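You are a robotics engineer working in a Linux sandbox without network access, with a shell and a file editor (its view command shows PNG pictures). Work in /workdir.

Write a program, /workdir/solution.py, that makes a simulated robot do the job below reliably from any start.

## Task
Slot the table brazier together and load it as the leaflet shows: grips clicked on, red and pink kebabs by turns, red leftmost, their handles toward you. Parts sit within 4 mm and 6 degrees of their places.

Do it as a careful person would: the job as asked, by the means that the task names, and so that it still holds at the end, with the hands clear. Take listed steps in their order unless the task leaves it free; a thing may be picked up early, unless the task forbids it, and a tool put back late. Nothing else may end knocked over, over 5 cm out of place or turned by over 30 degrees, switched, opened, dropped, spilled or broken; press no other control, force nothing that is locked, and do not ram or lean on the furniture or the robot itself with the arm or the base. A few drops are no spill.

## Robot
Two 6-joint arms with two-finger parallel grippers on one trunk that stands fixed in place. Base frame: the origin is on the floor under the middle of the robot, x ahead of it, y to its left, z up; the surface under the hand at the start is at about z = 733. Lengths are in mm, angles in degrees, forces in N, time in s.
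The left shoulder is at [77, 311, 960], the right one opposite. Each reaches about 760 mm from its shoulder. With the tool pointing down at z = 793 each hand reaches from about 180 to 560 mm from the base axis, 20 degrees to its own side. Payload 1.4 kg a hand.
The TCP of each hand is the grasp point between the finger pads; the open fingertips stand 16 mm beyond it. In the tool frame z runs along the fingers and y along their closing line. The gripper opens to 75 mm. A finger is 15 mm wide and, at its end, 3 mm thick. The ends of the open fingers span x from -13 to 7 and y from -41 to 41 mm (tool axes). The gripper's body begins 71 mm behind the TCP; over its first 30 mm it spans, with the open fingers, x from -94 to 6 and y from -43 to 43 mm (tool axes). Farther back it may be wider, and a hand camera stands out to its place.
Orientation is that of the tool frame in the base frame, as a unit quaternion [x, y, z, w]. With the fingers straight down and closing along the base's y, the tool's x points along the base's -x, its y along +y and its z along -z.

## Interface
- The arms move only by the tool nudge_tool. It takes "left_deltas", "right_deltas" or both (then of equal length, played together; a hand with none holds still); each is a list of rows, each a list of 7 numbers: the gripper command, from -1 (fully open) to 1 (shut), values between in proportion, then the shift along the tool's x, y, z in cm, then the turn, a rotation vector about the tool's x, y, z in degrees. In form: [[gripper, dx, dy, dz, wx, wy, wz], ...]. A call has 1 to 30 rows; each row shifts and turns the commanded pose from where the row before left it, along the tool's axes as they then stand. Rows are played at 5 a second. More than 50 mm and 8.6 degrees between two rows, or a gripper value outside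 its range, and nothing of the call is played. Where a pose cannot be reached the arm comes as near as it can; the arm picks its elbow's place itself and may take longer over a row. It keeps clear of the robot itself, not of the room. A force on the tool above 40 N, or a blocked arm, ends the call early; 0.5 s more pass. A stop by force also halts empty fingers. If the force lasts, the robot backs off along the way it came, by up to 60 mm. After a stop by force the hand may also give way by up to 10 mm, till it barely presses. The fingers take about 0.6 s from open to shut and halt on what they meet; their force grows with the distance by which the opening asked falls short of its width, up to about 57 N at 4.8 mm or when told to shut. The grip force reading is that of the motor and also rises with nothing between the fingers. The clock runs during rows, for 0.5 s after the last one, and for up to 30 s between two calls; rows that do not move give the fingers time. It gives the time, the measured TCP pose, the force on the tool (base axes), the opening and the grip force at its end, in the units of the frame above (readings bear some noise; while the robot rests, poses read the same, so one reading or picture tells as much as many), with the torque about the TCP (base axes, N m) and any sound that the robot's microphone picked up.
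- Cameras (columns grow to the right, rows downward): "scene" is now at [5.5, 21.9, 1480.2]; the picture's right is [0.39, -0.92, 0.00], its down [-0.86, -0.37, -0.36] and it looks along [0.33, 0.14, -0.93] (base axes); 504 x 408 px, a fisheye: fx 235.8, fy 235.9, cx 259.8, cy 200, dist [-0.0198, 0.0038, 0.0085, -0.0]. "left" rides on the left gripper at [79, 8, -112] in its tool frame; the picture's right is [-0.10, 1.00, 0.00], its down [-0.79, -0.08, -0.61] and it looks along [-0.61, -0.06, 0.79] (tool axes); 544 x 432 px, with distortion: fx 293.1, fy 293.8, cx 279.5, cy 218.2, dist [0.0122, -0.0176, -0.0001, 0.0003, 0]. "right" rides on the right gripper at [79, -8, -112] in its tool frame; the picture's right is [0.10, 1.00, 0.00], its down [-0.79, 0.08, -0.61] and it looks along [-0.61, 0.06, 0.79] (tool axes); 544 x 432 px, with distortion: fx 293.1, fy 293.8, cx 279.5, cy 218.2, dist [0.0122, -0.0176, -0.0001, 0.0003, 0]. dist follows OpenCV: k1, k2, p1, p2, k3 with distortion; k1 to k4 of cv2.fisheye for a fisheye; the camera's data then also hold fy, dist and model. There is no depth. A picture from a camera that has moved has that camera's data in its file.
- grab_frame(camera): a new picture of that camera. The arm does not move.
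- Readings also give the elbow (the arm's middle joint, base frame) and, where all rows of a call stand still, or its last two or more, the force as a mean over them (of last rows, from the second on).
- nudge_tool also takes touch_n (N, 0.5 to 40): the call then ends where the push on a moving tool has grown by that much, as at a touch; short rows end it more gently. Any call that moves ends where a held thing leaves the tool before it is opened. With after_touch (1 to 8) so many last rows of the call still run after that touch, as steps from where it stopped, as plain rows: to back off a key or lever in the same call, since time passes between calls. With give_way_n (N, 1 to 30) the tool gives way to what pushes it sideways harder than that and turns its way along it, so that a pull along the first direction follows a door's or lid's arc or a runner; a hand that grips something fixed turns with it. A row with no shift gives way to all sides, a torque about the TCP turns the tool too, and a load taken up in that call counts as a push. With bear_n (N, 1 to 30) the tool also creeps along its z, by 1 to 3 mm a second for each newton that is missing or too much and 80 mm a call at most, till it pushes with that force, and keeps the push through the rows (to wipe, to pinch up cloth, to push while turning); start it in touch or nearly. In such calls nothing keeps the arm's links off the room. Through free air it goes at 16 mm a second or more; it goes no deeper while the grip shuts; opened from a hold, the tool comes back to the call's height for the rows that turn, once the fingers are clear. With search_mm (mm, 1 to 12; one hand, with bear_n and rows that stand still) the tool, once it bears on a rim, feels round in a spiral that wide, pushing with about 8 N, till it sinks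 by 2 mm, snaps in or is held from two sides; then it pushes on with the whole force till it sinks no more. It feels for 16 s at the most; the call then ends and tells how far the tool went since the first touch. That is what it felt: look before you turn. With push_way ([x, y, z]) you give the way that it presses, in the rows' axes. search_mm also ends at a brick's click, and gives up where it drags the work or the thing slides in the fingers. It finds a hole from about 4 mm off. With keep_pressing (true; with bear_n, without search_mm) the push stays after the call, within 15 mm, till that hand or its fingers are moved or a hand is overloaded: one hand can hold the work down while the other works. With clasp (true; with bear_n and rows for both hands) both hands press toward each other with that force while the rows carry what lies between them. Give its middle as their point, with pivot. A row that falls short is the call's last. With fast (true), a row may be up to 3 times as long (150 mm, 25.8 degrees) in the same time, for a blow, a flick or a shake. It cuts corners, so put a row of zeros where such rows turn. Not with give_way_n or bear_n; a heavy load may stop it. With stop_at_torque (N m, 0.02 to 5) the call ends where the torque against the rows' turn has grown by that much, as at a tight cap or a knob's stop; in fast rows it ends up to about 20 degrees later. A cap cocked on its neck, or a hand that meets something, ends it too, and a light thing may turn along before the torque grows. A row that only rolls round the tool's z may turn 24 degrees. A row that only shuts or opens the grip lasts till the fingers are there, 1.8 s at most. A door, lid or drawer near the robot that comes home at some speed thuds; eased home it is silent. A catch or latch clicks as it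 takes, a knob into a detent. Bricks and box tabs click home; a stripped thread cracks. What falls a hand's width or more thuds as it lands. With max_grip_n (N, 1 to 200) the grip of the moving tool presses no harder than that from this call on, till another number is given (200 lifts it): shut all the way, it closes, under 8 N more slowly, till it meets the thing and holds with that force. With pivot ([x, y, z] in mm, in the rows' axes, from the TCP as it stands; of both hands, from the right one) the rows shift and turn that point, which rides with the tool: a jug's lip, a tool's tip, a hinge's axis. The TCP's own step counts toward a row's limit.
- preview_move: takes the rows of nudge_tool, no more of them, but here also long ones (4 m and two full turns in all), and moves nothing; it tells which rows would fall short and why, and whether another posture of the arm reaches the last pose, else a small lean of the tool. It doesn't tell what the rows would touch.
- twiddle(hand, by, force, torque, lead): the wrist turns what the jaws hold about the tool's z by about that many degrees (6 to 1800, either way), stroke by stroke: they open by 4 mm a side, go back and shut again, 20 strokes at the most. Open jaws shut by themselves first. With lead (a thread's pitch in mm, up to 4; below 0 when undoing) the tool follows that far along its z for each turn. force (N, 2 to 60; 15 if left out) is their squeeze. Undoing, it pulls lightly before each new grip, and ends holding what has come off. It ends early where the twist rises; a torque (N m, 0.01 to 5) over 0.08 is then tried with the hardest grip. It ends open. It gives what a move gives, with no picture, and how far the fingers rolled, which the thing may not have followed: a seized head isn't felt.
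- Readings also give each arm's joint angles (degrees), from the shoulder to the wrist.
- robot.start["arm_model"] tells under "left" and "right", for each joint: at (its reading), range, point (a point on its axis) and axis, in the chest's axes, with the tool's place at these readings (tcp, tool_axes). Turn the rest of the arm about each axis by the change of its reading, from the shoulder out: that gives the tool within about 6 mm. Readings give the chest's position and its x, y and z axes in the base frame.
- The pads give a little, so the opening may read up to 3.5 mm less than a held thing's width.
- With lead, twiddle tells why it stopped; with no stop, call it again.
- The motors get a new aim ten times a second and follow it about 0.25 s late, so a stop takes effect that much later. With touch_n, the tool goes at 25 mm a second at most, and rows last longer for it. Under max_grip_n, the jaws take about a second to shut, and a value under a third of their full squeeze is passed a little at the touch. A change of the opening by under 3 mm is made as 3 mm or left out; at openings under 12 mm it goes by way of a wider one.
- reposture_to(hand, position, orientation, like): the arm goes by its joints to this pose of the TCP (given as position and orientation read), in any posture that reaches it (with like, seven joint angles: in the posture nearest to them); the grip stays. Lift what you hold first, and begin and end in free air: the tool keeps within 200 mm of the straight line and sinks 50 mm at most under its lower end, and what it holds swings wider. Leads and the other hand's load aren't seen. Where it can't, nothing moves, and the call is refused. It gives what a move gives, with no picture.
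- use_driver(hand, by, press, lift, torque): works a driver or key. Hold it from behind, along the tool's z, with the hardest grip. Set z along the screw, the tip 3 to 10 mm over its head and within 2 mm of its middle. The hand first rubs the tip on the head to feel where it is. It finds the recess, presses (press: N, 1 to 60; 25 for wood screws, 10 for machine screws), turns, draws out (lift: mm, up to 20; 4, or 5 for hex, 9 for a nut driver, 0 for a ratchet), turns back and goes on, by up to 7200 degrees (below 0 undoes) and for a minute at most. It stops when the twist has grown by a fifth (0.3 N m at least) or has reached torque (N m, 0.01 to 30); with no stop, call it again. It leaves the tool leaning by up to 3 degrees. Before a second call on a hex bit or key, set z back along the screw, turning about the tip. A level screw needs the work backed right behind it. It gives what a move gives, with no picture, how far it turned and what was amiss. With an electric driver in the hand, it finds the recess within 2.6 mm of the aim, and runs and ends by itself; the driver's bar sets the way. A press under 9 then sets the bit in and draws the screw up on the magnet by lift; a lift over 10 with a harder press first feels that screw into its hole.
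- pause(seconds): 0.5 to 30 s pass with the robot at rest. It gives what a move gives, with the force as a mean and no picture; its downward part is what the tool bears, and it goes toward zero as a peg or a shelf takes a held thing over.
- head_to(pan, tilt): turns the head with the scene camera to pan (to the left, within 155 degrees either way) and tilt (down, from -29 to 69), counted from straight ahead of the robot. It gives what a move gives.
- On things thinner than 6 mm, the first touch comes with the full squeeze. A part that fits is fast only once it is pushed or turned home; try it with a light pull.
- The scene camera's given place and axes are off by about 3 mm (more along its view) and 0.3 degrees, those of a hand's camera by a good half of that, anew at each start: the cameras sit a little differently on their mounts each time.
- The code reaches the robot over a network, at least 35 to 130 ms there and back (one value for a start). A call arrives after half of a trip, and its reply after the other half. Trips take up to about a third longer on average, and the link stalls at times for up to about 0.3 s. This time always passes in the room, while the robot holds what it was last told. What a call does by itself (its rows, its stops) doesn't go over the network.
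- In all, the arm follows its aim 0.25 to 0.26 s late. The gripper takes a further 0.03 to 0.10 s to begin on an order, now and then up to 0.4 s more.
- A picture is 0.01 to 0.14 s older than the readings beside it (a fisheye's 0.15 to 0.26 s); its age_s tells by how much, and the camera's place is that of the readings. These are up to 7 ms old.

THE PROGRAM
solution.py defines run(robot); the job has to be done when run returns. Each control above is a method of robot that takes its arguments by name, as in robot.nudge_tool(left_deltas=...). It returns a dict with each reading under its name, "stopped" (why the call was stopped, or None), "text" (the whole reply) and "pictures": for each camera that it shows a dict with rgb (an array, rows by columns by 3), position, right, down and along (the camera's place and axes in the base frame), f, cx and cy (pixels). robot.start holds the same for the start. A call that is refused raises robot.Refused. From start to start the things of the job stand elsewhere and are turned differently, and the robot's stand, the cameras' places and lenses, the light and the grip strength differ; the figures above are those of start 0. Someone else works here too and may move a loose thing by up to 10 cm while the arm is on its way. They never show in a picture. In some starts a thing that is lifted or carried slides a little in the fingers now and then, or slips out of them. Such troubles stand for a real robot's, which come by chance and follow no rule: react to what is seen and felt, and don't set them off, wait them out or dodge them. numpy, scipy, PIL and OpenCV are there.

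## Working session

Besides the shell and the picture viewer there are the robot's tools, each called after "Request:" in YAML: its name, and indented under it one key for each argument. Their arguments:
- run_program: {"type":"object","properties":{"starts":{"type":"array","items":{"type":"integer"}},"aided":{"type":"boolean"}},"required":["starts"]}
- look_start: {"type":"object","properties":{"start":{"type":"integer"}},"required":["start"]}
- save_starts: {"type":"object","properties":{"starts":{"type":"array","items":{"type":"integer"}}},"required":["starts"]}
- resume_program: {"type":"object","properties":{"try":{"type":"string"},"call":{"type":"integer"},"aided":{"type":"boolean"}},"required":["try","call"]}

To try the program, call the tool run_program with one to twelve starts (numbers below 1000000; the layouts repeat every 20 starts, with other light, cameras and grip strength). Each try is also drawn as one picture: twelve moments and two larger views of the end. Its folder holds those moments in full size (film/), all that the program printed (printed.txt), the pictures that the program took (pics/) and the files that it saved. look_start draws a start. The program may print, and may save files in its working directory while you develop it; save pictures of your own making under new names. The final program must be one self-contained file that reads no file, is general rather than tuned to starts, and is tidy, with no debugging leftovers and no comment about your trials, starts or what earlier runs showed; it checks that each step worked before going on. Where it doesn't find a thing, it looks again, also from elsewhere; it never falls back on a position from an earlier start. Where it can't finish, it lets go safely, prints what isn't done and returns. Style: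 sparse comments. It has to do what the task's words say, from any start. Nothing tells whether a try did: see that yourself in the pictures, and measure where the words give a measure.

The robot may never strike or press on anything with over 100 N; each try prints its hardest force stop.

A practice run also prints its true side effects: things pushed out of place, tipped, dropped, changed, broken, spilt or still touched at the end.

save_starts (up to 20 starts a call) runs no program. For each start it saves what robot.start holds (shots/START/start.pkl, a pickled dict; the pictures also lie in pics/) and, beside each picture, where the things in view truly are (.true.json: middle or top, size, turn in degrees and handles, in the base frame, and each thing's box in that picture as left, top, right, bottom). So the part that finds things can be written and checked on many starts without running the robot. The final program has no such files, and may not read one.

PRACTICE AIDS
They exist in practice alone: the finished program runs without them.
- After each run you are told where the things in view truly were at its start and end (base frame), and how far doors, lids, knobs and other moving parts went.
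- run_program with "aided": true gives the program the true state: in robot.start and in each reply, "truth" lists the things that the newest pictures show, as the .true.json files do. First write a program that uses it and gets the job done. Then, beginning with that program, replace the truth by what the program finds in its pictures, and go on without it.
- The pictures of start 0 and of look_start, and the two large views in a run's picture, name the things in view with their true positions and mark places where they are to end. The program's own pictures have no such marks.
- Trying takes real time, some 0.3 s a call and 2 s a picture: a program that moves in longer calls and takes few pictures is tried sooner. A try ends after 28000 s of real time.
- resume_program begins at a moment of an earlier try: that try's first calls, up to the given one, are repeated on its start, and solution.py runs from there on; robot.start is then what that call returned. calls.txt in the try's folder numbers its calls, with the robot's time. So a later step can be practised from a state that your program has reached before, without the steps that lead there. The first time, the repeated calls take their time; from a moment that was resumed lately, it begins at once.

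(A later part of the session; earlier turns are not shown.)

```bash
cd /workdir; wc -l src/*.py; cat src/j_job.py
```

```text
   160 src/a_geometry.py
   248 src/b_shapes.py
   189 src/c_belief.py
   253 src/d_vision.py
   401 src/e_search.py
   287 src/f_motion.py
   282 src/g_looking.py
   199 src/h_grasps.py
   269 src/i_handling.py
   509 src/j_job.py
  2797 total
from i_handling import *  # DEV


# ---------------------------------------------------------------- job

def stage(kind, spots, rise, entry, play, dip=0, hops=((0, 0),), halt=0, steps=(-3,), safe=4.5, turns=(0, 180),
          snap=False, on=None, rails=0):
    """One picture of the leaflet. The spots are in the frame of the base, whose x points to the robot's left.
    A part comes in from `rise` above its spot, meets its guides at `entry` and is within them `dip` lower; if it
    catches, it is tried a little aside, by each of the `hops`. It is aimed anew at the height `halt`, with the
    fingertips no lower than `rails` over the table, and goes on down by the heights in `steps`. It may be let go
    below `safe`, from where its weight takes it home, and is left with `play`."""
    return SimpleNamespace(**locals())


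def notches(xs):
    return [shift(x, 0, FLOOR + SIDE_RISE + NOTCH + 1) @ turn("z", -90) for x in xs]


AROUND = ((0, 0), (0, 1.5), (0, -1.5), (2, 0), (-2, 0))
ACROSS = [(0, y) for y in (0, 0.7, -0.7, 1.4, -1.4, 0, 2.1, -2.1)]
STAGES = [
    stage("end_plate", [shift(x, 0, FLOOR) @ turn("z", 90) for x in (END_X, -END_X)], 55, 20,
          (0.6, 0.5, 0.6, 1, 0.2, 0.3), 10, AROUND, safe=9),
    stage("side_plate", [shift(0, y, FLOOR + SIDE_RISE) for y in (SIDE_Y, -SIDE_Y)], 88, 65,
          (0.7, 0.7, 0.6, 1, 0.2, 0.3), 10, AROUND, 42, (24, 10, -3), 18),
    stage("grate", [shift(0, 0, FLOOR + LEDGE)], 100, 70, (9, 9, 0.6, 0.2, 0.2, 9), 10, halt=7),
    stage("briquette", [shift(x, 0, FLOOR + LEDGE + 18.8) for x in (68, -68)], 90, 12, (9, 9, 0.7, 2, 0.5, 9),
          halt=2, steps=(), safe=14, rails=FLOOR + LEDGE + 15),
    stage("grip", [shift(x, 0, FLOOR + TAB_TOP - 16) @ turn("z", 90) for x in (END_X, -END_X)], 50, 16,
          (1, 0.5, 1, 1, 1, 1), 5, ACROSS, safe=9.5, snap=True, on="end_plate"),
    stage("red_kebab", notches(NOTCHES[::-2]), 45, 8, (9, 1, 0.7, 3, 0.5, 0.7), steps=(-1.5,), turns=(0,)),
    stage("pink_kebab", notches(NOTCHES[-2::-2]), 45, 8, (9, 1, 0.7, 3, 0.5, 0.7), steps=(-1.5,), turns=(0,))]
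PARTS = [stage.kind for stage in STAGES]
PASSING, GIVE_UP = 6.0, 7
SMALL = ("briquette", "grip")
MOVABLE = SMALL + ("grate",)
TROUBLES = (Setback, ArithmeticError, LookupError, ValueError)


def by_air(kind, g):
    """Whether a thing held in this grasp goes straight to the other hand, rather than by way of the table."""
    return "plate" in kind or g.style == "ends"


def reach_cost(belief, bases):
    """How awkward the hardest seats are for each pose of the base, by grasps in which their parts can come."""
    bases, total = bases @ turn("z", 180 * (heading(bases) < 0)), 0
    for stage, spot in ((STAGES[1], 1), (STAGES[2], 0), (STAGES[5], 0), (STAGES[6], 0)):
        choices, names, best = grasps(stage.kind), belief.named(stage.kind), 8
        plain = choices.cost == 0
        for hand, angle in itertools.product(HANDS, stage.turns):
            usable = np.full(plain.sum(), stage.kind == "side_plate" or not names)
            for name in names:
                picks = grasps_at(hand, stage.kind, belief.pose(name))[plain]
                usable |= np.isfinite(rate(belief, hand, name, belief.pose(name), picks, 0, 4, 3.5))
            tools = (bases @ stage.spots[spot] @ turn("z", angle))[:, None] @ choices.pose[plain][usable]
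            costs = awkwardness(belief, hand, tools, shift(z=stage.rise) @ tools, 4) + (hand == "right") * (spot == 1)
            best = np.minimum(best, costs.min(1, initial=8))
        total = total + best ** 3
    return np.cbrt(total)


def floor_room(belief, names, points):
    """Distance of points on the table from the footprints of the named things."""
    free = np.uint8(relief(belief, names) == 0)
    signed = cv2.distanceTransform(free, cv2.DIST_L2, 5) - cv2.distanceTransform(1 - free, cv2.DIST_L2, 5)
    return 2 * sample(signed, cells(points))


def rim_room(belief, names, bases):
    """Room between the named things and the rim of the base, for each of its poses."""
    ring = np.array(rounded(150, 102.5, 10))
    rim = np.vstack([np.linspace(a, b, int(norm(a - b) / 14) + 1, False) for a, b in zip(ring, np.roll(ring, 1, 0))])
    return floor_room(belief, names, carry(bases, np.c_[rim, np.zeros(len(rim))])).min(1)


def plan_slide(belief, leeway):
    """Poses that slide the base past its neighbours till it lies across, with all its seats in reach.
    Parts that are easily moved may be in the way, at a price."""
    start, loose = belief.pose("base"), belief.named(*MOVABLE)
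    askew = abs(wrap(heading(start) - 90, 180))
    if askew < 15.5 and reach_cost(belief, start[None])[0] < 2.8 + leeway:
        return []
    axes = span(120, 8), span(128, 8), span(110 if askew > 40 else 20 + 5 * round(askew / 5), 5)
    dx, dy, angle = grid(*axes)
    poses = shift(dx, dy) @ start @ turn("z", angle)
    room = rim_room(belief, set(belief.things) - {"base", *loose}, poses)
    crowding = np.minimum(np.exp((14 - room) / 5), 1e4)
    spacing = np.array([rim_room(belief, [name], poses) for name in loose]).reshape(-1, len(poses))
    large = np.array([name == "grate" for name in loose])
    hindrance = crowding + (5 + 5 * large) @ ramp(spacing, 18, 8)
    index = np.arange(len(poses)).reshape([len(axis) for axis in axes])
    edges = []
    for step in list(itertools.product((-1, 0, 1), repeat=3))[14:]:
        a, b = (index[tuple(slice(max(s * k, 0), n + min(s * k, 0)) for k, n in zip(step, index.shape))].ravel()
                for s in (1, -1))
        edges.append((norm(np.array(step) * (8, 8, 12)) * (1 + (hindrance[a] + hindrance[b]) / 4), a, b))
    weight, a, b = np.concatenate(edges, 1)
    graph = coo_matrix((weight, (a.astype(int), b.astype(int))), (len(poses),) * 2)
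    cost, before = dijkstra(graph, False, len(poses) // 2, return_predecessors=True)
    askew = np.abs(wrap(heading(poses) - 90, 180))
    hemmed = (120 + 200 * large) @ ramp(spacing + 12 * large[:, None], 32, 20)
    cost += np.where(askew < 14, 60 * crowding + hemmed + 2 * askew, np.inf)
    cost += 5 * np.maximum(np.abs(poses[:, 0, 3] - 485) - 20, 0)
    goals = np.r_[np.argsort(cost)[:400], np.argsort(cost + 1e4 * (poses[:, 0, 3] > 495))[:400]]
    route = [goals[np.argmin(cost[goals] + 20 * np.maximum(reach_cost(belief, poses[goals]), 2) ** 3)]]
    while before[route[-1]] >= 0:
        route.append(before[route[-1]])
    note("slide", poses[route[0]][:2, 3], heading(poses[route[0]]), room[route[::-1]].round(), reach_cost(belief, poses[route[:1]]))  # DEV
    return list(poses[route[-2::-1]])


def blockers(belief, route):
    """The parts that the base would brush on its route, or hem in at the end."""
    rooms = {name: rim_room(belief, [name], np.array(route)) for name in belief.named(*MOVABLE) * bool(route)}
    return [name for name, room in rooms.items() if room.min() < 8 or room[-1] < 20 * (name != "grate")]


class Job(Handler):
    """Works through the leaflet."""

    def __init__(self, robot):
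        super().__init__(robot)
        self.setbacks, self.slides, self.route, self.relayed = 0, 0, [], []

    def slide_base(self, route):
        """Pinches the rim of the base and slides it along the first part of the route."""
        B, choices, route = self.belief, grasps("base"), route[:9]
        costs = np.array([[rate(B, hand, "base", T, choices) for T in [B.pose("base")] + route]
                          for hand in HANDS]).max(1) + choices.cost
        move = to_vector(inv(B.pose("base")) @ route[-1])
        push = unit(np.r_[move[:2], 130 * move[5] * DEG])
        costs += np.abs(130 * push[2] - choices.pose[:, 0, 3] * push[1] + choices.pose[:, 1, 3] * push[0]) / 50
        if not np.isfinite(costs.min()):
            if len(route) == 1:
                raise Setback("no hold on the base")
            return self.slide_base(route[:len(route) // 2])
        k, best = np.unravel_index(costs.argmin(), costs.shape)
        hand, g = HANDS[k], choices[best]
        self.seize(hand, "base", g)
        local = inv(B.pose("base")) @ B.pose(hand)
        try:
            for T in route:
                if self.glide(hand, T @ local, 45):
                    raise Setback("the base is stuck")
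            self.settle(hand, T @ local, 1.5, 5)
            note("slid", to_vector(inv(T) @ B.pose("base")), self.trim[hand])  # DEV
        finally:
            self.let_go(hand, "base")
            T = B.pose("base")
            B.put("base", "base", shift(*T[:2, 3], TABLE) @ turn("z", heading(T)), [5, 5, 0.4, 0.1, 0.1, 2.5])
        self.glide(hand, shift(z=60) @ B.pose(hand))
        self.confirm("base", hand, "scene")

    def places(self, stage):
        """The ways in which a part may sit in the first free spot of a stage."""
        facing = turn("z", 0 if heading(self.belief.pose("base")) > 0 else 180)
        taken = {place.spot: name for name, place in self.placed.items()}
        for k, spot in enumerate(stage.spots):
            if (stage.kind, k) not in taken:
                on = taken.get((stage.on, k), "base")
                pose = (facing if on == "base" else inv(self.placed[on].pose) @ facing) @ spot
                return [SimpleNamespace(stage=stage, on=on, pose=pose @ turn("z", angle), spot=(stage.kind, k))
                        for angle in stage.turns]
        return []

    def strays(self):
        """The parts that lie loose on or in the brazier."""
        B = self.belief
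        loose = [name for name in B.named(*PARTS) if name not in self.placed and B.things[name].parent not in HANDS]
        points = {name: carry(B.relative(name, "base")[0], B.shape(name).skin) for name in loose}
        return [name for name in loose if (np.abs(points[name][:, :2]) < (140, 92)).all(1).any()]

    def is_free(self, place):
        path = shift(z=np.arange(0, place.stage.rise, 5)) @ self.belief.pose(place.on) @ place.pose
        return distance_to(self.belief, self.strays(), carry(path, SHAPES[place.stage.kind].skin), 5).min() > 4

    def seat_costs(self, hand, name, places, choices, **limits):
        B, costs = self.belief, np.full((len(places), len(choices)), np.inf)
        usable = np.isin(choices.style, ("flat", "edge"))
        held = choices[usable]
        held.pose = held.held
        for row, place in zip(costs, places * int(usable.any())):
            T = shift(z=9 * bool(place.stage.rails)) @ B.pose(place.on) @ place.pose
            row[usable] = rate(B, hand, name, T, held, place.stage.rise, **limits)
            if len(place.stage.hops) > 1:
                # Pushed by a hand that leans much, a part locks in its guides.
                row[usable] += (tilt(T @ held.pose) / 39) ** 10
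        return costs

    def onward_costs(self, name, places):
        """For each hand and grasp: the cost of seating the thing, and of doing so or else passing it on."""
        choices, onward = grasps(KINDS[name]), {}
        direct = {hand: self.seat_costs(hand, name, places, choices).min(0) for hand in HANDS}
        for hand in HANDS:
            theirs, costs = direct[OTHER[hand]], direct[hand].copy()
            theirs = np.where(theirs <= np.sort(theirs)[5], theirs, np.inf)
            for k in np.flatnonzero((choices.style == "flat") & (costs > 2 * PASSING)):
                g = choices[k]
                taken = taking_costs(hand, g, inv(g.held), choices, theirs) if by_air(KINDS[name], g) else theirs
                costs[k] = min(costs[k], 2 * PASSING + min(taken.min(), theirs.min() + 15))
            onward[hand] = costs + choices.cost
        return direct, onward

    def pick_costs(self, hand, name, T):
        """The grasps on a thing at T, and their costs. After setbacks, tighter ones are allowed and chance has a say."""
        choices = grasps_at(hand, self.belief.things[name].kind, T)
        chance = self.rng.uniform(0, 0.7 * self.setbacks, len(choices))
        for pose in [pose for thing, pose in self.missed if thing == name]:
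            far, angle = gap(pose, choices.pose)
            chance += 2 * ((far < 10) & (angle < 12))
        chance[straddles(self.belief, self.belief.named("tray", "base"), T @ choices.pose, choices.opening)] = np.inf
        margin = max(2.5 - 0.7 * self.setbacks, 0.3)
        return choices, rate(self.belief, hand, name, T, choices, 0, margin, 2 * margin - 3) + choices.cost + chance

    def choose(self, names, places):
        """The hand, thing and grasp that begin the easiest way to one of the places."""
        B, options, kind = self.belief, [], places[0].stage.kind
        direct, onward = self.onward_costs(names[0], places)
        for name, hand in itertools.product(names, HANDS):
            choices, first = self.pick_costs(hand, name, B.pose(name))
            first += burden(B, name, names)
            options += [(cost + seat, True, hand, name, g) for cost, seat, g in zip(first, direct[hand], choices)]
            options += [(cost + PASSING * (1 if by_air(kind, g) else 4), not by_air(kind, g), hand, name, g)
                        for cost, g in zip(first, choices)]
        best, choice = np.inf, None
        for cost, final, hand, name, g in sorted(options, key=lambda option: option[0]):
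            if not final and cost + onward[OTHER[hand]].min() < best:
                cost += taking_costs(hand, g, inv(g.held), grasps(kind), onward[OTHER[hand]]).min()
            elif not final:
                continue
            if cost < best:
                best, choice = cost, (hand, name, g)
        if choice is None:
            raise Setback(f"no way to take a {kind} to its place")
        note("choose", choice[:2], choice[2].style, to_vector(choice[2].pose), round(best, 1))  # DEV
        return choice

    def actual_grasp(self, hand, name):
        grasp = np.array([self.grasp[hand]], GRASP).view(np.recarray)
        grasp.held[0] = inv(self.belief.relative(name, hand)[0])
        return grasp

    def free_spots(self, hand, name, worth=lambda poses: 0):
        """Poses on free parts of the table in which the hand can leave the thing, the best first."""
        B, shape, g = self.belief, self.belief.shape(name), self.actual_grasp(hand, name)[0]
        rest = np.eye(4) if g.style == "flat" else self.origin[name]
        rest = shift(*-carry(rest, [shape.middle])[0]) @ rest
        low, high = B.fence + (230, -250)
        x, y, angle = self.rng.uniform((B.front, low, 0), (560, high, 360), (20000, 3)).T
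        poses = grounded(shape, shift(x, y) @ turn("z", angle) @ rest)
        points = carry(poses, shape.skin[::len(shape.skin) // 60 + 1])
        room = floor_room(B, set(B.things) - {name}, points).min(1)
        free = (room > 12) & ((points[..., :2] > (B.front + 12, low)) & (points[..., 1:2] < high)).all((1, 2))
        for T in self.route:
            swept = inside(SHAPES["base"], carry(inv(T), points[free] * (1, 1, 0) + (TABLE + 6) * UP)).min(1)
            free[free] = swept > (28 if KINDS[name] in SMALL else 14)
        poses, room = poses[free], room[free]
        costs = awkwardness(B, hand, poses @ g.held, shift(z=60) @ poses @ g.held)
        costs += (KINDS[name] in SMALL) * np.maximum(32 - room, 0) / 5
        poses, costs = poses[np.isfinite(costs)][:1200], costs[np.isfinite(costs)][:1200]
        if not len(poses):
            return []
        costs += worth(poses) + np.abs(poses[:, 1, 3]) / 150 + self.rng.uniform(0, 1, len(costs))
        roomy = (T for T in poses[np.argsort(costs)[:250]]
                 if clearance(B, hand, T @ g.held, g.opening, (name, OTHER[hand]), {}, sink=20) > 9)
        return list(itertools.islice(roomy, 30))

    def relay(self, hand, name, places):
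        """Sets the thing down where either hand can take it anew and reach its place."""
        B, shape = self.belief, self.belief.shape(name)
        direct, onward = self.onward_costs(name, places)
        for h, (k, g) in itertools.product(HANDS, enumerate(grasps(KINDS[name]))):
            if by_air(KINDS[name], g):
                direct[h][k] = PASSING + taking_costs(h, g, inv(g.held), grasps(KINDS[name]), onward[OTHER[h]]).min()
            direct[h][k] = min(direct[h][k], 40)

        def worth(poses):
            rests, best = np.array([settled(shape, T) for T in poses]), 99
            for h in HANDS:
                choices = grasps_at(h, KINDS[name], rests[0])
                usable = np.isfinite(choices.cost)
                tools = rests[:, None] @ choices.pose[usable]
                costs = awkwardness(B, h, tools, shift(z=50) @ tools) + (choices.cost + direct[h])[usable]
                best = np.minimum(best, costs.min(1))
            return best

        spots = self.free_spots(hand, name, worth)
        costs = [min((self.pick_costs(h, name, settled(shape, T))[1] + direct[h]).min() for h in HANDS) for T in spots]
        if not np.isfinite(costs).any():
            raise Setback(f"no spot to leave {name} for another grasp")
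        note("relay", to_vector(spots[np.argmin(costs)]), np.round(costs[:8], 1), min(costs))  # DEV
        self.lower(hand, name, spots[np.argmin(costs + np.arange(len(costs)) / 20)])

    def carry_on(self, hand, name, due):
        """Seats the held thing or, if this grasp can't or its place is not ready for it, passes it on."""
        kind = KINDS[name]
        places = self.places(next(stage for stage in STAGES if stage.kind == kind))
        costs = self.seat_costs(hand, name, places, self.actual_grasp(hand, name), least=0, tightest=-3)[:, 0]
        note("put", name, hand, places[0].spot, costs.round(1))  # DEV
        ready = kind == due.kind and self.is_free(places[0])
        if ready and costs.min() > 1.5 * PASSING and by_air(kind, self.grasp[hand]):
            meeting = self.meeting(hand, name, grasps(kind), self.onward_costs(name, places)[1][OTHER[hand]])
            if meeting:
                return self.hand_over(hand, name, *meeting)
            self.setbacks += 1
        if ready and np.isfinite(costs.min()):
            return self.put(hand, name, places[costs.argmin()])
        self.relayed.append(name)
        self.setbacks += self.relayed.count(name) > 3
        if "plate" in kind:
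            return self.lower(hand, name, self.origin[name])
        return self.relay(hand, name, places)

    def clear_away(self, name):
        """Picks up a thing that is in the way."""
        if KINDS[name] == "grip" and name not in self.inspected:
            self.inspect(name)
        T = self.belief.pose(name)
        options = [(cost, hand, g) for hand in HANDS for g, cost in zip(*self.pick_costs(hand, name, T))]
        cost, hand, g = min(options, key=lambda option: option[0])
        if not np.isfinite(cost):
            raise Setback(f"no way to move {name} aside")
        self.pick(hand, name, g)

    def at_hand(self, kind):
        """The parts of a kind that are still to be placed and whose poses are known well."""
        return [name for name in self.belief.named(kind) if name not in self.placed
                and (kind != "end_plate" or name in self.inspected)]

    def fetch(self, places):
        """Picks up a part for the places; what lies loose in the brazier comes first."""
        kind = places[0].stage.kind
        for name in self.strays():
            if KINDS[name] != kind:
                return self.clear_away(name)
        if not self.at_hand(kind):
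            for name in set(self.belief.named(kind)) - set(self.placed):
                self.forget(name)
            self.search(kind)
        if not self.at_hand(kind):
            raise Setback(f"no {kind} found")
        for name in sorted(set(self.at_hand(kind)) - self.inspected) * (kind == "grip"):
            self.inspect(name)
        names = self.at_hand(kind)
        self.pick(*self.choose([name for name in names if name in self.strays()] or names, places))

    def sits(self, name):
        misfit = self.misfit(name, self.placed[name]) if name in self.belief.things else np.full(6, 99)
        return norm(misfit[:3]) < 3.2 and norm(misfit[3:]) < 5

    def reconsider(self, name):
        """Settles by pictures from two sides whether a part is off its place or only seemed to be."""
        B, place, shots = self.belief, self.placed[name], []
        B.loosen(name, [2] * 6, shift(*centre(B, name)))
        for _ in range(2):
            self.glance(carry(B.pose(name), B.shape(name).corners), shots, (230, 330))
        seated = copy.deepcopy(B)
        seated.put(name, KINDS[name], B.relative(place.on, "base")[0] @ place.pose, [0.6] * 6, "base")
        trials = [(recall(seated, shots, name) + 0.06, seated), (recall(B, shots, name), B)]
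        note("reconsider", name, [round(t[0], 2) for t in trials], self.misfit(name, place))  # DEV
        adopt_best(B, trials)

    def reopen(self):
        """Counts the parts that do not sit in their places as not placed."""
        for name in list(self.placed):
            if name in self.belief.things and not self.sits(name):
                self.reconsider(name)
            if not self.sits(name):
                print(f"{name} does not sit right")
                del self.placed[name]

    def check(self):
        """Looks the finished brazier over from two sides."""
        B, shots = self.belief, []
        for name in self.placed:
            B.loosen(name, [0.7] * 6, shift(*centre(B, name)))
        points = carry(B.pose("base"), np.c_[rounded(140, 120, 40), [100] * 16])
        for _ in range(2):
            if self.glance(points, shots, (300, 400)):
                for name in B.named("grip", "red_kebab", "pink_kebab"):
                    found = track(B, self.view, name, self.slack(name))
                    note("check", name, round(found.seen), round(found.quality, 2), self.misfit(name, self.placed[name]))  # DEV
                    if found.seen > 15 and found.quality < 0.4:
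                        raise Lost(name)
        self.reopen()

    def step(self):
        """Makes the next move. Returns whether the job is done."""
        B = self.belief
        if "base" not in B.things or not self.calibrated:
            self.search(*COUNTS)
            return False
        self.reopen()
        holding = [(hand, name) for hand in HANDS for name in B.held(hand)]
        if not holding:
            self.route = [] if self.placed else plan_slide(B, 1.0 * self.slides)
        due = next(filter(self.places, STAGES), None)
        if holding:
            self.carry_on(*holding[0], due)
        elif blockers(B, self.route):
            self.clear_away(blockers(B, self.route)[0])
        elif self.route:
            self.slides += 1
            self.slide_base(self.route)
        elif due:
            self.fetch(self.places(due))
        else:
            self.check()
            return not any(map(self.places, STAGES))
        return False

    def back_off(self):
        """Ends all pressing, notes what has slipped away and lifts low hands clear."""
        B = self.belief
        for hand in HANDS:
            self.trim[hand] = np.zeros(6)
            if B.pressing[hand]:
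                self.bear(hand, 0.0)
            for name in [name for name in B.held(hand) if B.opening[hand] < max(1, self.grasp[hand].width - 8)]:
                print(f"{name} has slipped out of the fingers")
                self.fallen[name] = B.pose(name)
                self.forget(name)
                self.relax(hand)
            if not B.held(hand) and not self.asked[hand]:
                self.jaws(hand, B.opening[hand] + 16)
            if B.pose(hand)[2, 3] < TALLEST or clearance(B, hand, B.pose(hand), ignore=[OTHER[hand]]) < 10:
                rising = shift(z=[50, 35, 20, 0]) @ B.pose(hand)
                self.glide(hand, rising[np.argmax(B.solve(hand, rising)[1] > 0)], 50)

    def recover(self, setback):
        """Looks at everything anew, and more closely at a thing that fell or was lost from sight."""
        B, name, shots = self.belief, getattr(setback, "name", None), []
        self.back_off()
        dropped = sorted(set(self.fallen) - set(B.things))
        self.search()
        for other in dropped:
            self.find_fallen(other)
        if name not in B.things:
            return
        if KINDS[name] == "grip":
            self.inspected.discard(name)
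        parent = B.things[name].parent
        if parent in HANDS:
            B.loosen(name, [8, 1, 8, 3, 20, 3], B.pose(parent))
            return self.confirm(name, "scene", parent)
        for _ in range(2):
            if self.glance(carry(B.pose(name), B.shape(name).corners), shots, (250, 350)):
                found = track(B, self.view, name, ([10, 10, 6, 6, 6, 8], shift(*centre(B, name))))
                if shows(found) and found.quality > 0.65:
                    return
        if name != "base":
            self.fallen[name] = B.pose(name)
            self.forget(name)
            self.find_fallen(name)
        elif not self.placed:
            self.forget(name)

    def set_down(self, hand, name):
        """Leaves the held thing on a free spot, or else on whatever lies right below it."""
        B, spots = self.belief, self.free_spots(hand, name)[:3]
        spots.insert(0 if "plate" in name else 3, self.origin[name])
        for T in spots:
            with contextlib.suppress(*TROUBLES):
                if B.held(hand):
                    self.lower(hand, name, T)
        if B.held(hand):
            drops = shift(z=-np.arange(0, 400, 2.0))
            points = carry(drops @ B.pose(name), B.shape(name).skin)
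            room = np.minimum(distance_to(B, set(B.things) - {name}, points, 5), points[..., 2] - TABLE).min(1)
            self.glide(hand, drops[np.argmax(room < 1)] @ B.pose(hand), 40, contact=True)
            self.let_go(hand, name)
            self.glide(hand, shift(z=60) @ B.pose(hand))

    def retire(self):
        """Sets down whatever is still held and takes the hands away."""
        for hand in HANDS:
            with contextlib.suppress(*TROUBLES):
                self.back_off()
            for name in self.belief.held(hand):
                with contextlib.suppress(*TROUBLES):
                    self.set_down(hand, name)
            with contextlib.suppress(*TROUBLES):
                self.park(hand)

    def work(self):
        setback, furthest, moves = None, 0, 0
        while self.setbacks <= GIVE_UP and moves < 45:
            try:
                if setback:
                    self.recover(setback)
                setback = None
                if self.step():
                    break
            except TROUBLES as trouble:
                note(__import__("traceback").format_exc())  # DEV
                print(f"setback: {trouble}")
                setback, self.setbacks = trouble, self.setbacks + 1
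            moves += 1
            if len(self.placed) > furthest:
                furthest, self.setbacks, moves = len(self.placed), 0, 0
        self.retire()
        left = [name for name, kind in KINDS.items() if kind in PARTS and name not in self.placed]
        print("not done: " + ", ".join(left) if left else "the brazier is assembled and loaded")


def run(robot):
    Job(robot).work()
```

```bash
cd /workdir; cat src/i_handling.py
```

```text
from h_grasps import *  # DEV


# ---------------------------------------------------------------- handling

def shows(found):
    return found.ok and found.seen > 5


class Handler(Finder):
    """Picks things up, passes them from hand to hand and puts them down."""

    def __init__(self, robot):
        super().__init__(robot)
        self.grasp, self.placed, self.missed = {}, {}, []

    def slack(self, name):
        hand = self.belief.things[name].parent
        if hand not in HANDS:
            return super().slack(name)
        rock = 0.3 if self.grasp[hand].style == "flat" and "plate" in name else 1.5
        return [4, 0.5, 4, rock, 8, rock], self.belief.pose(hand)

    def confirm(self, name, *cameras):
        """Makes sure by the first camera that shows it well that the thing is where it is believed to be."""
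        if not any(shows(self.observe(camera, [name])[name]) for camera in cameras):
            raise Lost(name)

    def close_on(self, hand, name, g):
        B = self.belief
        width = self.jaws(hand, 0, g.force)
        note("closed", width, to_vector(B.relative(name, hand, g.pose)[0]))  # DEV
        if not max(g.width - 6, 1) < width < g.width + (13 if g.style == "skew" else 4):
            self.jaws(hand, g.opening, g.force)
            return False
        B.attach(name, hand)
        self.grasp[hand] = g
        if g.style == "skew":
            B.put(name, KINDS[name], inv(g.held), [0.01] * 6, hand)
            B.loosen(name, [3, 0.5, 2.5, 3, 4, 1], B.pose(hand))
        else:
            B.loosen(name, [0.7, 4, 0.7, 4, 1, 4], B.pose(hand))
            B.constrain(name, hand, np.eye(4), [99, 0.3, 99, 3 if g.style == "edge" else 0.4, 99, 0.6], g.pose)
        return True

    def let_go(self, hand, name, parent=None, resting=True):
        self.belief.attach(name, parent)
        if resting:
            self.relax(hand)
        self.jaws(hand, self.grasp[hand].opening, self.grasp[hand].force)
        self.trim[hand] = np.zeros(6)

    def seize(self, hand, name, g):
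        """Looks at the thing from above, goes down and shuts the fingers on it."""
        B = self.belief

        def over(height, depth=-g.run):
            return shift(z=height) @ B.pose(name) @ g.pose @ shift(z=depth)

        high = max(headroom(B, name, B.pose(name), over(0)), 20)
        self.park(OTHER[hand])
        self.jaws(hand, g.opening)
        for _ in range(3):
            self.go(hand, over(high))
            self.confirm(name, hand)
            if gap(B.pose(hand), over(high))[0] < 8:
                break
        self.settle(hand, over(high), 2)
        self.glide(hand, over(0), 70)
        if gap(B.pose(hand), over(0))[0] < 7:
            self.settle(hand, over(0), 1.5)
            self.glide(hand, over(0, g.push), 40, contact=True)
        note("at grasp", self.lag(hand))  # DEV
        if gap(B.pose(hand), over(0, 0))[0] > 6 + g.push or not self.close_on(hand, name, g):
            self.missed.append((name, g.pose))
            self.glide(hand, over(max((B.pose(hand) - over(0))[2, 3], 0)))
            self.glide(hand, over(high))
            raise Setback(f"missed {name}")

    def pick(self, hand, name, g):
        B = self.belief
        self.seize(hand, name, g)
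        T, self.origin[name] = B.pose(hand), B.pose(name)
        self.fallen.pop(name, None)
        if self.glide(hand, shift(z=max(headroom(B, name, B.pose(name), T), g.lift)) @ T, 50):
            raise Setback(f"{name} did not come along")
        self.confirm(name, hand, "scene")
        note("in hand", B.opening[hand], to_vector(B.relative(name, hand, g.held)[0]))  # DEV

    def meeting(self, giver, name, choices, costs):
        """A pose in the air at which the other hand can take the thing, and its grasp there; or None."""
        B, taker = self.belief, OTHER[giver]
        local = B.relative(name, giver)[0]
        costs = taking_costs(giver, self.grasp[giver], local, choices, costs)
        usable = [k for k in np.argsort(costs)[:24] if np.isfinite(costs[k])]
        joints = self.rng.uniform((-70, 0, 0, -20, -70, -110), (10, 0, 0, 100, 70, 110), (1500, 6))
        tools = forward(giver, joints * (SIDE[giver], 1, 1, 1, 1, 1))
        tools[:, :3, 3] = self.rng.uniform((320, -90, 920), (470, 130, 1030), (len(tools), 3))
        spare = B.solve(giver, tools @ shift(z=-40))[1]
        spare = np.minimum(spare, B.solve(giver, tools)[1])
        tools, spare = tools[spare > 8], spare[spare > 8]
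        taking = tools[:, None] @ local @ choices.pose[usable]
        theirs = np.minimum(B.solve(taker, taking)[1], B.solve(taker, taking @ shift(z=-55))[1])
        spare = np.minimum(spare[:, None], theirs)
        cost = np.where(spare > 8, 40 / spare, np.inf) + costs[usable]
        cost += 1.5 * (tools[:, None, 2, 2] + taking[..., 2, 2])
        before = dict(B.joints)
        try:
            for i, k in zip(*np.unravel_index(np.argsort(cost, None)[:80], cost.shape)):
                g = choices[usable[k]]
                B.joints[giver] = B.solve(giver, tools[i])[0]
                both = np.array([taking[i, k], taking[i, k] @ shift(z=-55)])
                if (np.isfinite(cost[i, k]) and clearance(B, giver, tools[i], ignore=[taker]) > 25
                        and clearance(B, taker, both, g.opening, [name, giver]).min() > 25
                        and clearance(B, taker, both, g.opening, [name]).min() > 6):
                    return tools[i], g
        finally:
            B.joints.update(before)
        return None

    def hand_over(self, giver, name, T, g):
        B, taker = self.belief, OTHER[giver]

        def before(distance):
            return B.pose(name) @ g.pose @ shift(z=-distance)

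        self.park(taker)
        self.go(giver, T)
        self.confirm(name, giver, "scene")
        self.jaws(taker, g.opening)
        self.go(taker, before(55))
        self.confirm(name, taker, giver)
        self.glide(taker, before(42), 60, within=2)
        self.observe(taker, [name])
        self.settle(taker, before(42), 2)
        self.glide(taker, before(0), 50, contact=True)
        note("taking", self.lag(taker))  # DEV
        if not self.close_on(taker, name, g):
            self.glide(taker, B.pose(taker) @ shift(z=-55))
            raise Setback(f"missed {name}")
        self.follow(taker, [B.joints[taker]], contact=True)
        self.relax(giver)
        self.jaws(giver, self.grasp[giver].opening)
        self.glide(giver, B.pose(giver) @ shift(z=-40))
        self.park(giver)
        self.confirm(name, taker, "scene")

    def press(self, hand):
        """Pushes straight down, harder and harder, till a snap has been heard."""
        for force in (6, 12, 18, 24, 29, 33):
            if "snap" in self.heard or self.bear(hand, force):
                break
        if self.belief.pressing[hand]:
            self.bear(hand, 0.0)
        return "snap" in self.heard

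    def bear(self, hand, force):
        self.belief.pressing[hand] = force
        note("press", force, to_vector(self.belief.pose(hand)), self.lag(hand), self.reply[hand + "_wrist_force"])  # DEV
        return self.follow(hand, [self.aim[hand]], contact=True)

    def lower(self, hand, name, T):
        """Sets the held thing down at T, outside the brazier."""
        B = self.belief

        def over(height):
            return shift(z=height) @ T @ inv(B.relative(name, hand)[0])

        self.park(OTHER[hand])
        self.go(hand, over(50))
        self.observe(hand, [name])
        self.glide(hand, over(10), 60, within=2)
        self.glide(hand, over(-1), 40, contact=True)
        if (B.pose(name) - T)[2, 3] > 4:
            raise Setback(f"{name} does not reach the table")
        self.let_go(hand, name)
        enter(B, name, B.things[name].kind, settled(B.shape(name), T), 3)
        self.glide(hand, shift(z=60) @ B.pose(hand))
        self.confirm(name, hand, "scene")

    def misfit(self, name, place):
        return to_vector(inv(place.pose) @ self.belief.relative(name, place.on)[0])

    def compare(self, name, other, cameras):
        """Measures where the held thing is against another, in pictures from several sides."""
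        views, fits = [], []
        for camera in cameras:
            fits.append(self.observe(camera, [name, other])[name])
            for view in views * fits[-1].moved:
                fit(self.belief, view, [name])
                self.explain(view)
            views.append(self.view)
        if not any(map(shows, fits)):
            raise Lost(name)

    def put(self, hand, name, place):
        """Lowers the held thing into its place and lets go."""
        B, helper, stage = self.belief, OTHER[hand], place.stage
        focus = [name, place.on]

        def over(height, aside=(0, 0)):
            return shift(z=height) @ B.pose(place.on) @ place.pose @ shift(*aside) @ inv(B.relative(name, hand)[0])

        def dips(aside):
            self.glide(hand, over(stage.entry + 4, aside), 40, within=0.6)
            self.glide(hand, over(stage.entry - stage.dip, aside), 25, contact=True)
            note("dip", aside, self.misfit(name, place), self.lag(hand))  # DEV
            return self.misfit(name, place)[2] < stage.entry - 0.6 * stage.dip

        self.park(helper)
        self.go(hand, over(stage.rise))
        if place.on != "base":
            B.loosen(place.on, [0.2, 0.2, 0.2, 0.7, 0.1, 0.1])
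        support = self.observe(hand, focus)[place.on]
        if support.seen > 8 and not support.ok:
            self.confirm("base", "scene")
        self.settle(hand, over(stage.rise), 3)
        B.loosen(name, [1, 0.2, 1, 0.2, 1, 0.2], B.pose(hand))
        mouth = carry(B.pose(place.on) @ place.pose, [(0, 0, stage.entry)])
        H = B.relative(name, place.on)[1]
        posted = any(self.aim_camera(helper, mouth, focus, H, (190, far), margin)
                     for far, margin in ((320, 45), (380, 45), (380, 34)))
        cameras, trim = [hand, helper if posted else "scene"], self.trim[hand]
        for _ in range(3):
            self.trim[hand] = trim
            self.glide(hand, over(stage.entry + 8), 60, within=2)
            note("blind", self.misfit(name, place))  # DEV
            self.compare(name, place.on, cameras)
            note("mouth", self.misfit(name, place), B.spread(name, place.on))  # DEV
            self.heard = ""
            if not stage.dip:
                self.settle(hand, over(stage.entry + 8))
            elif not any(map(dips, stage.hops)):
                continue
            if place.on != "base":
                # The support rocks in its sockets; the part takes it along to where it stands upright.
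                B.put(place.on, KINDS[place.on], self.placed[place.on].pose, [0.5] * 6, "base")
            halt = max(stage.halt, stage.rails - lowest(hand, over(0)[None], np.array([40.0]))[0])
            if stage.halt:
                self.glide(hand, over(halt), 40)
                self.observe(hand, [name])
                note("halt", halt, self.misfit(name, place))  # DEV
                self.settle(hand, over(halt), 0.8)
                note("halt", self.misfit(name, place))  # DEV
            for height in stage.steps:
                self.glide(hand, over(height), 40, contact=True)
                if self.misfit(name, place)[2] > height + 7:
                    break
            short = self.misfit(name, place)[2]
            note("down", self.misfit(name, place), self.lag(hand))  # DEV
            if "snap" in self.heard or short < stage.safe and (not stage.snap or self.press(hand)):
                break
        else:
            self.glide(hand, over(stage.rise))
            raise Setback(f"{name} does not go in")
        self.let_go(hand, name, "base", bool(stage.steps))
        self.placed[name] = place
        sinking = [1, 1, 2 + max(short, 0), 2, 2, 1]
        B.loosen(name, sinking)
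        B.constrain(name, place.on, place.pose, stage.play)
        rise = max(headroom(B, name, B.pose(name), B.pose(hand)) + 10, stage.rise / 2)
        self.glide(hand, shift(z=rise) @ B.pose(hand), 70)
        found = self.observe(cameras[-1], [name])[name]
        if found.seen > 25 and not found.ok:
            B.loosen(name, sinking)
            raise Lost(name)
        if not shows(found):
            self.confirm(name, hand, "scene")
        note("placed", self.misfit(name, place))  # DEV
```

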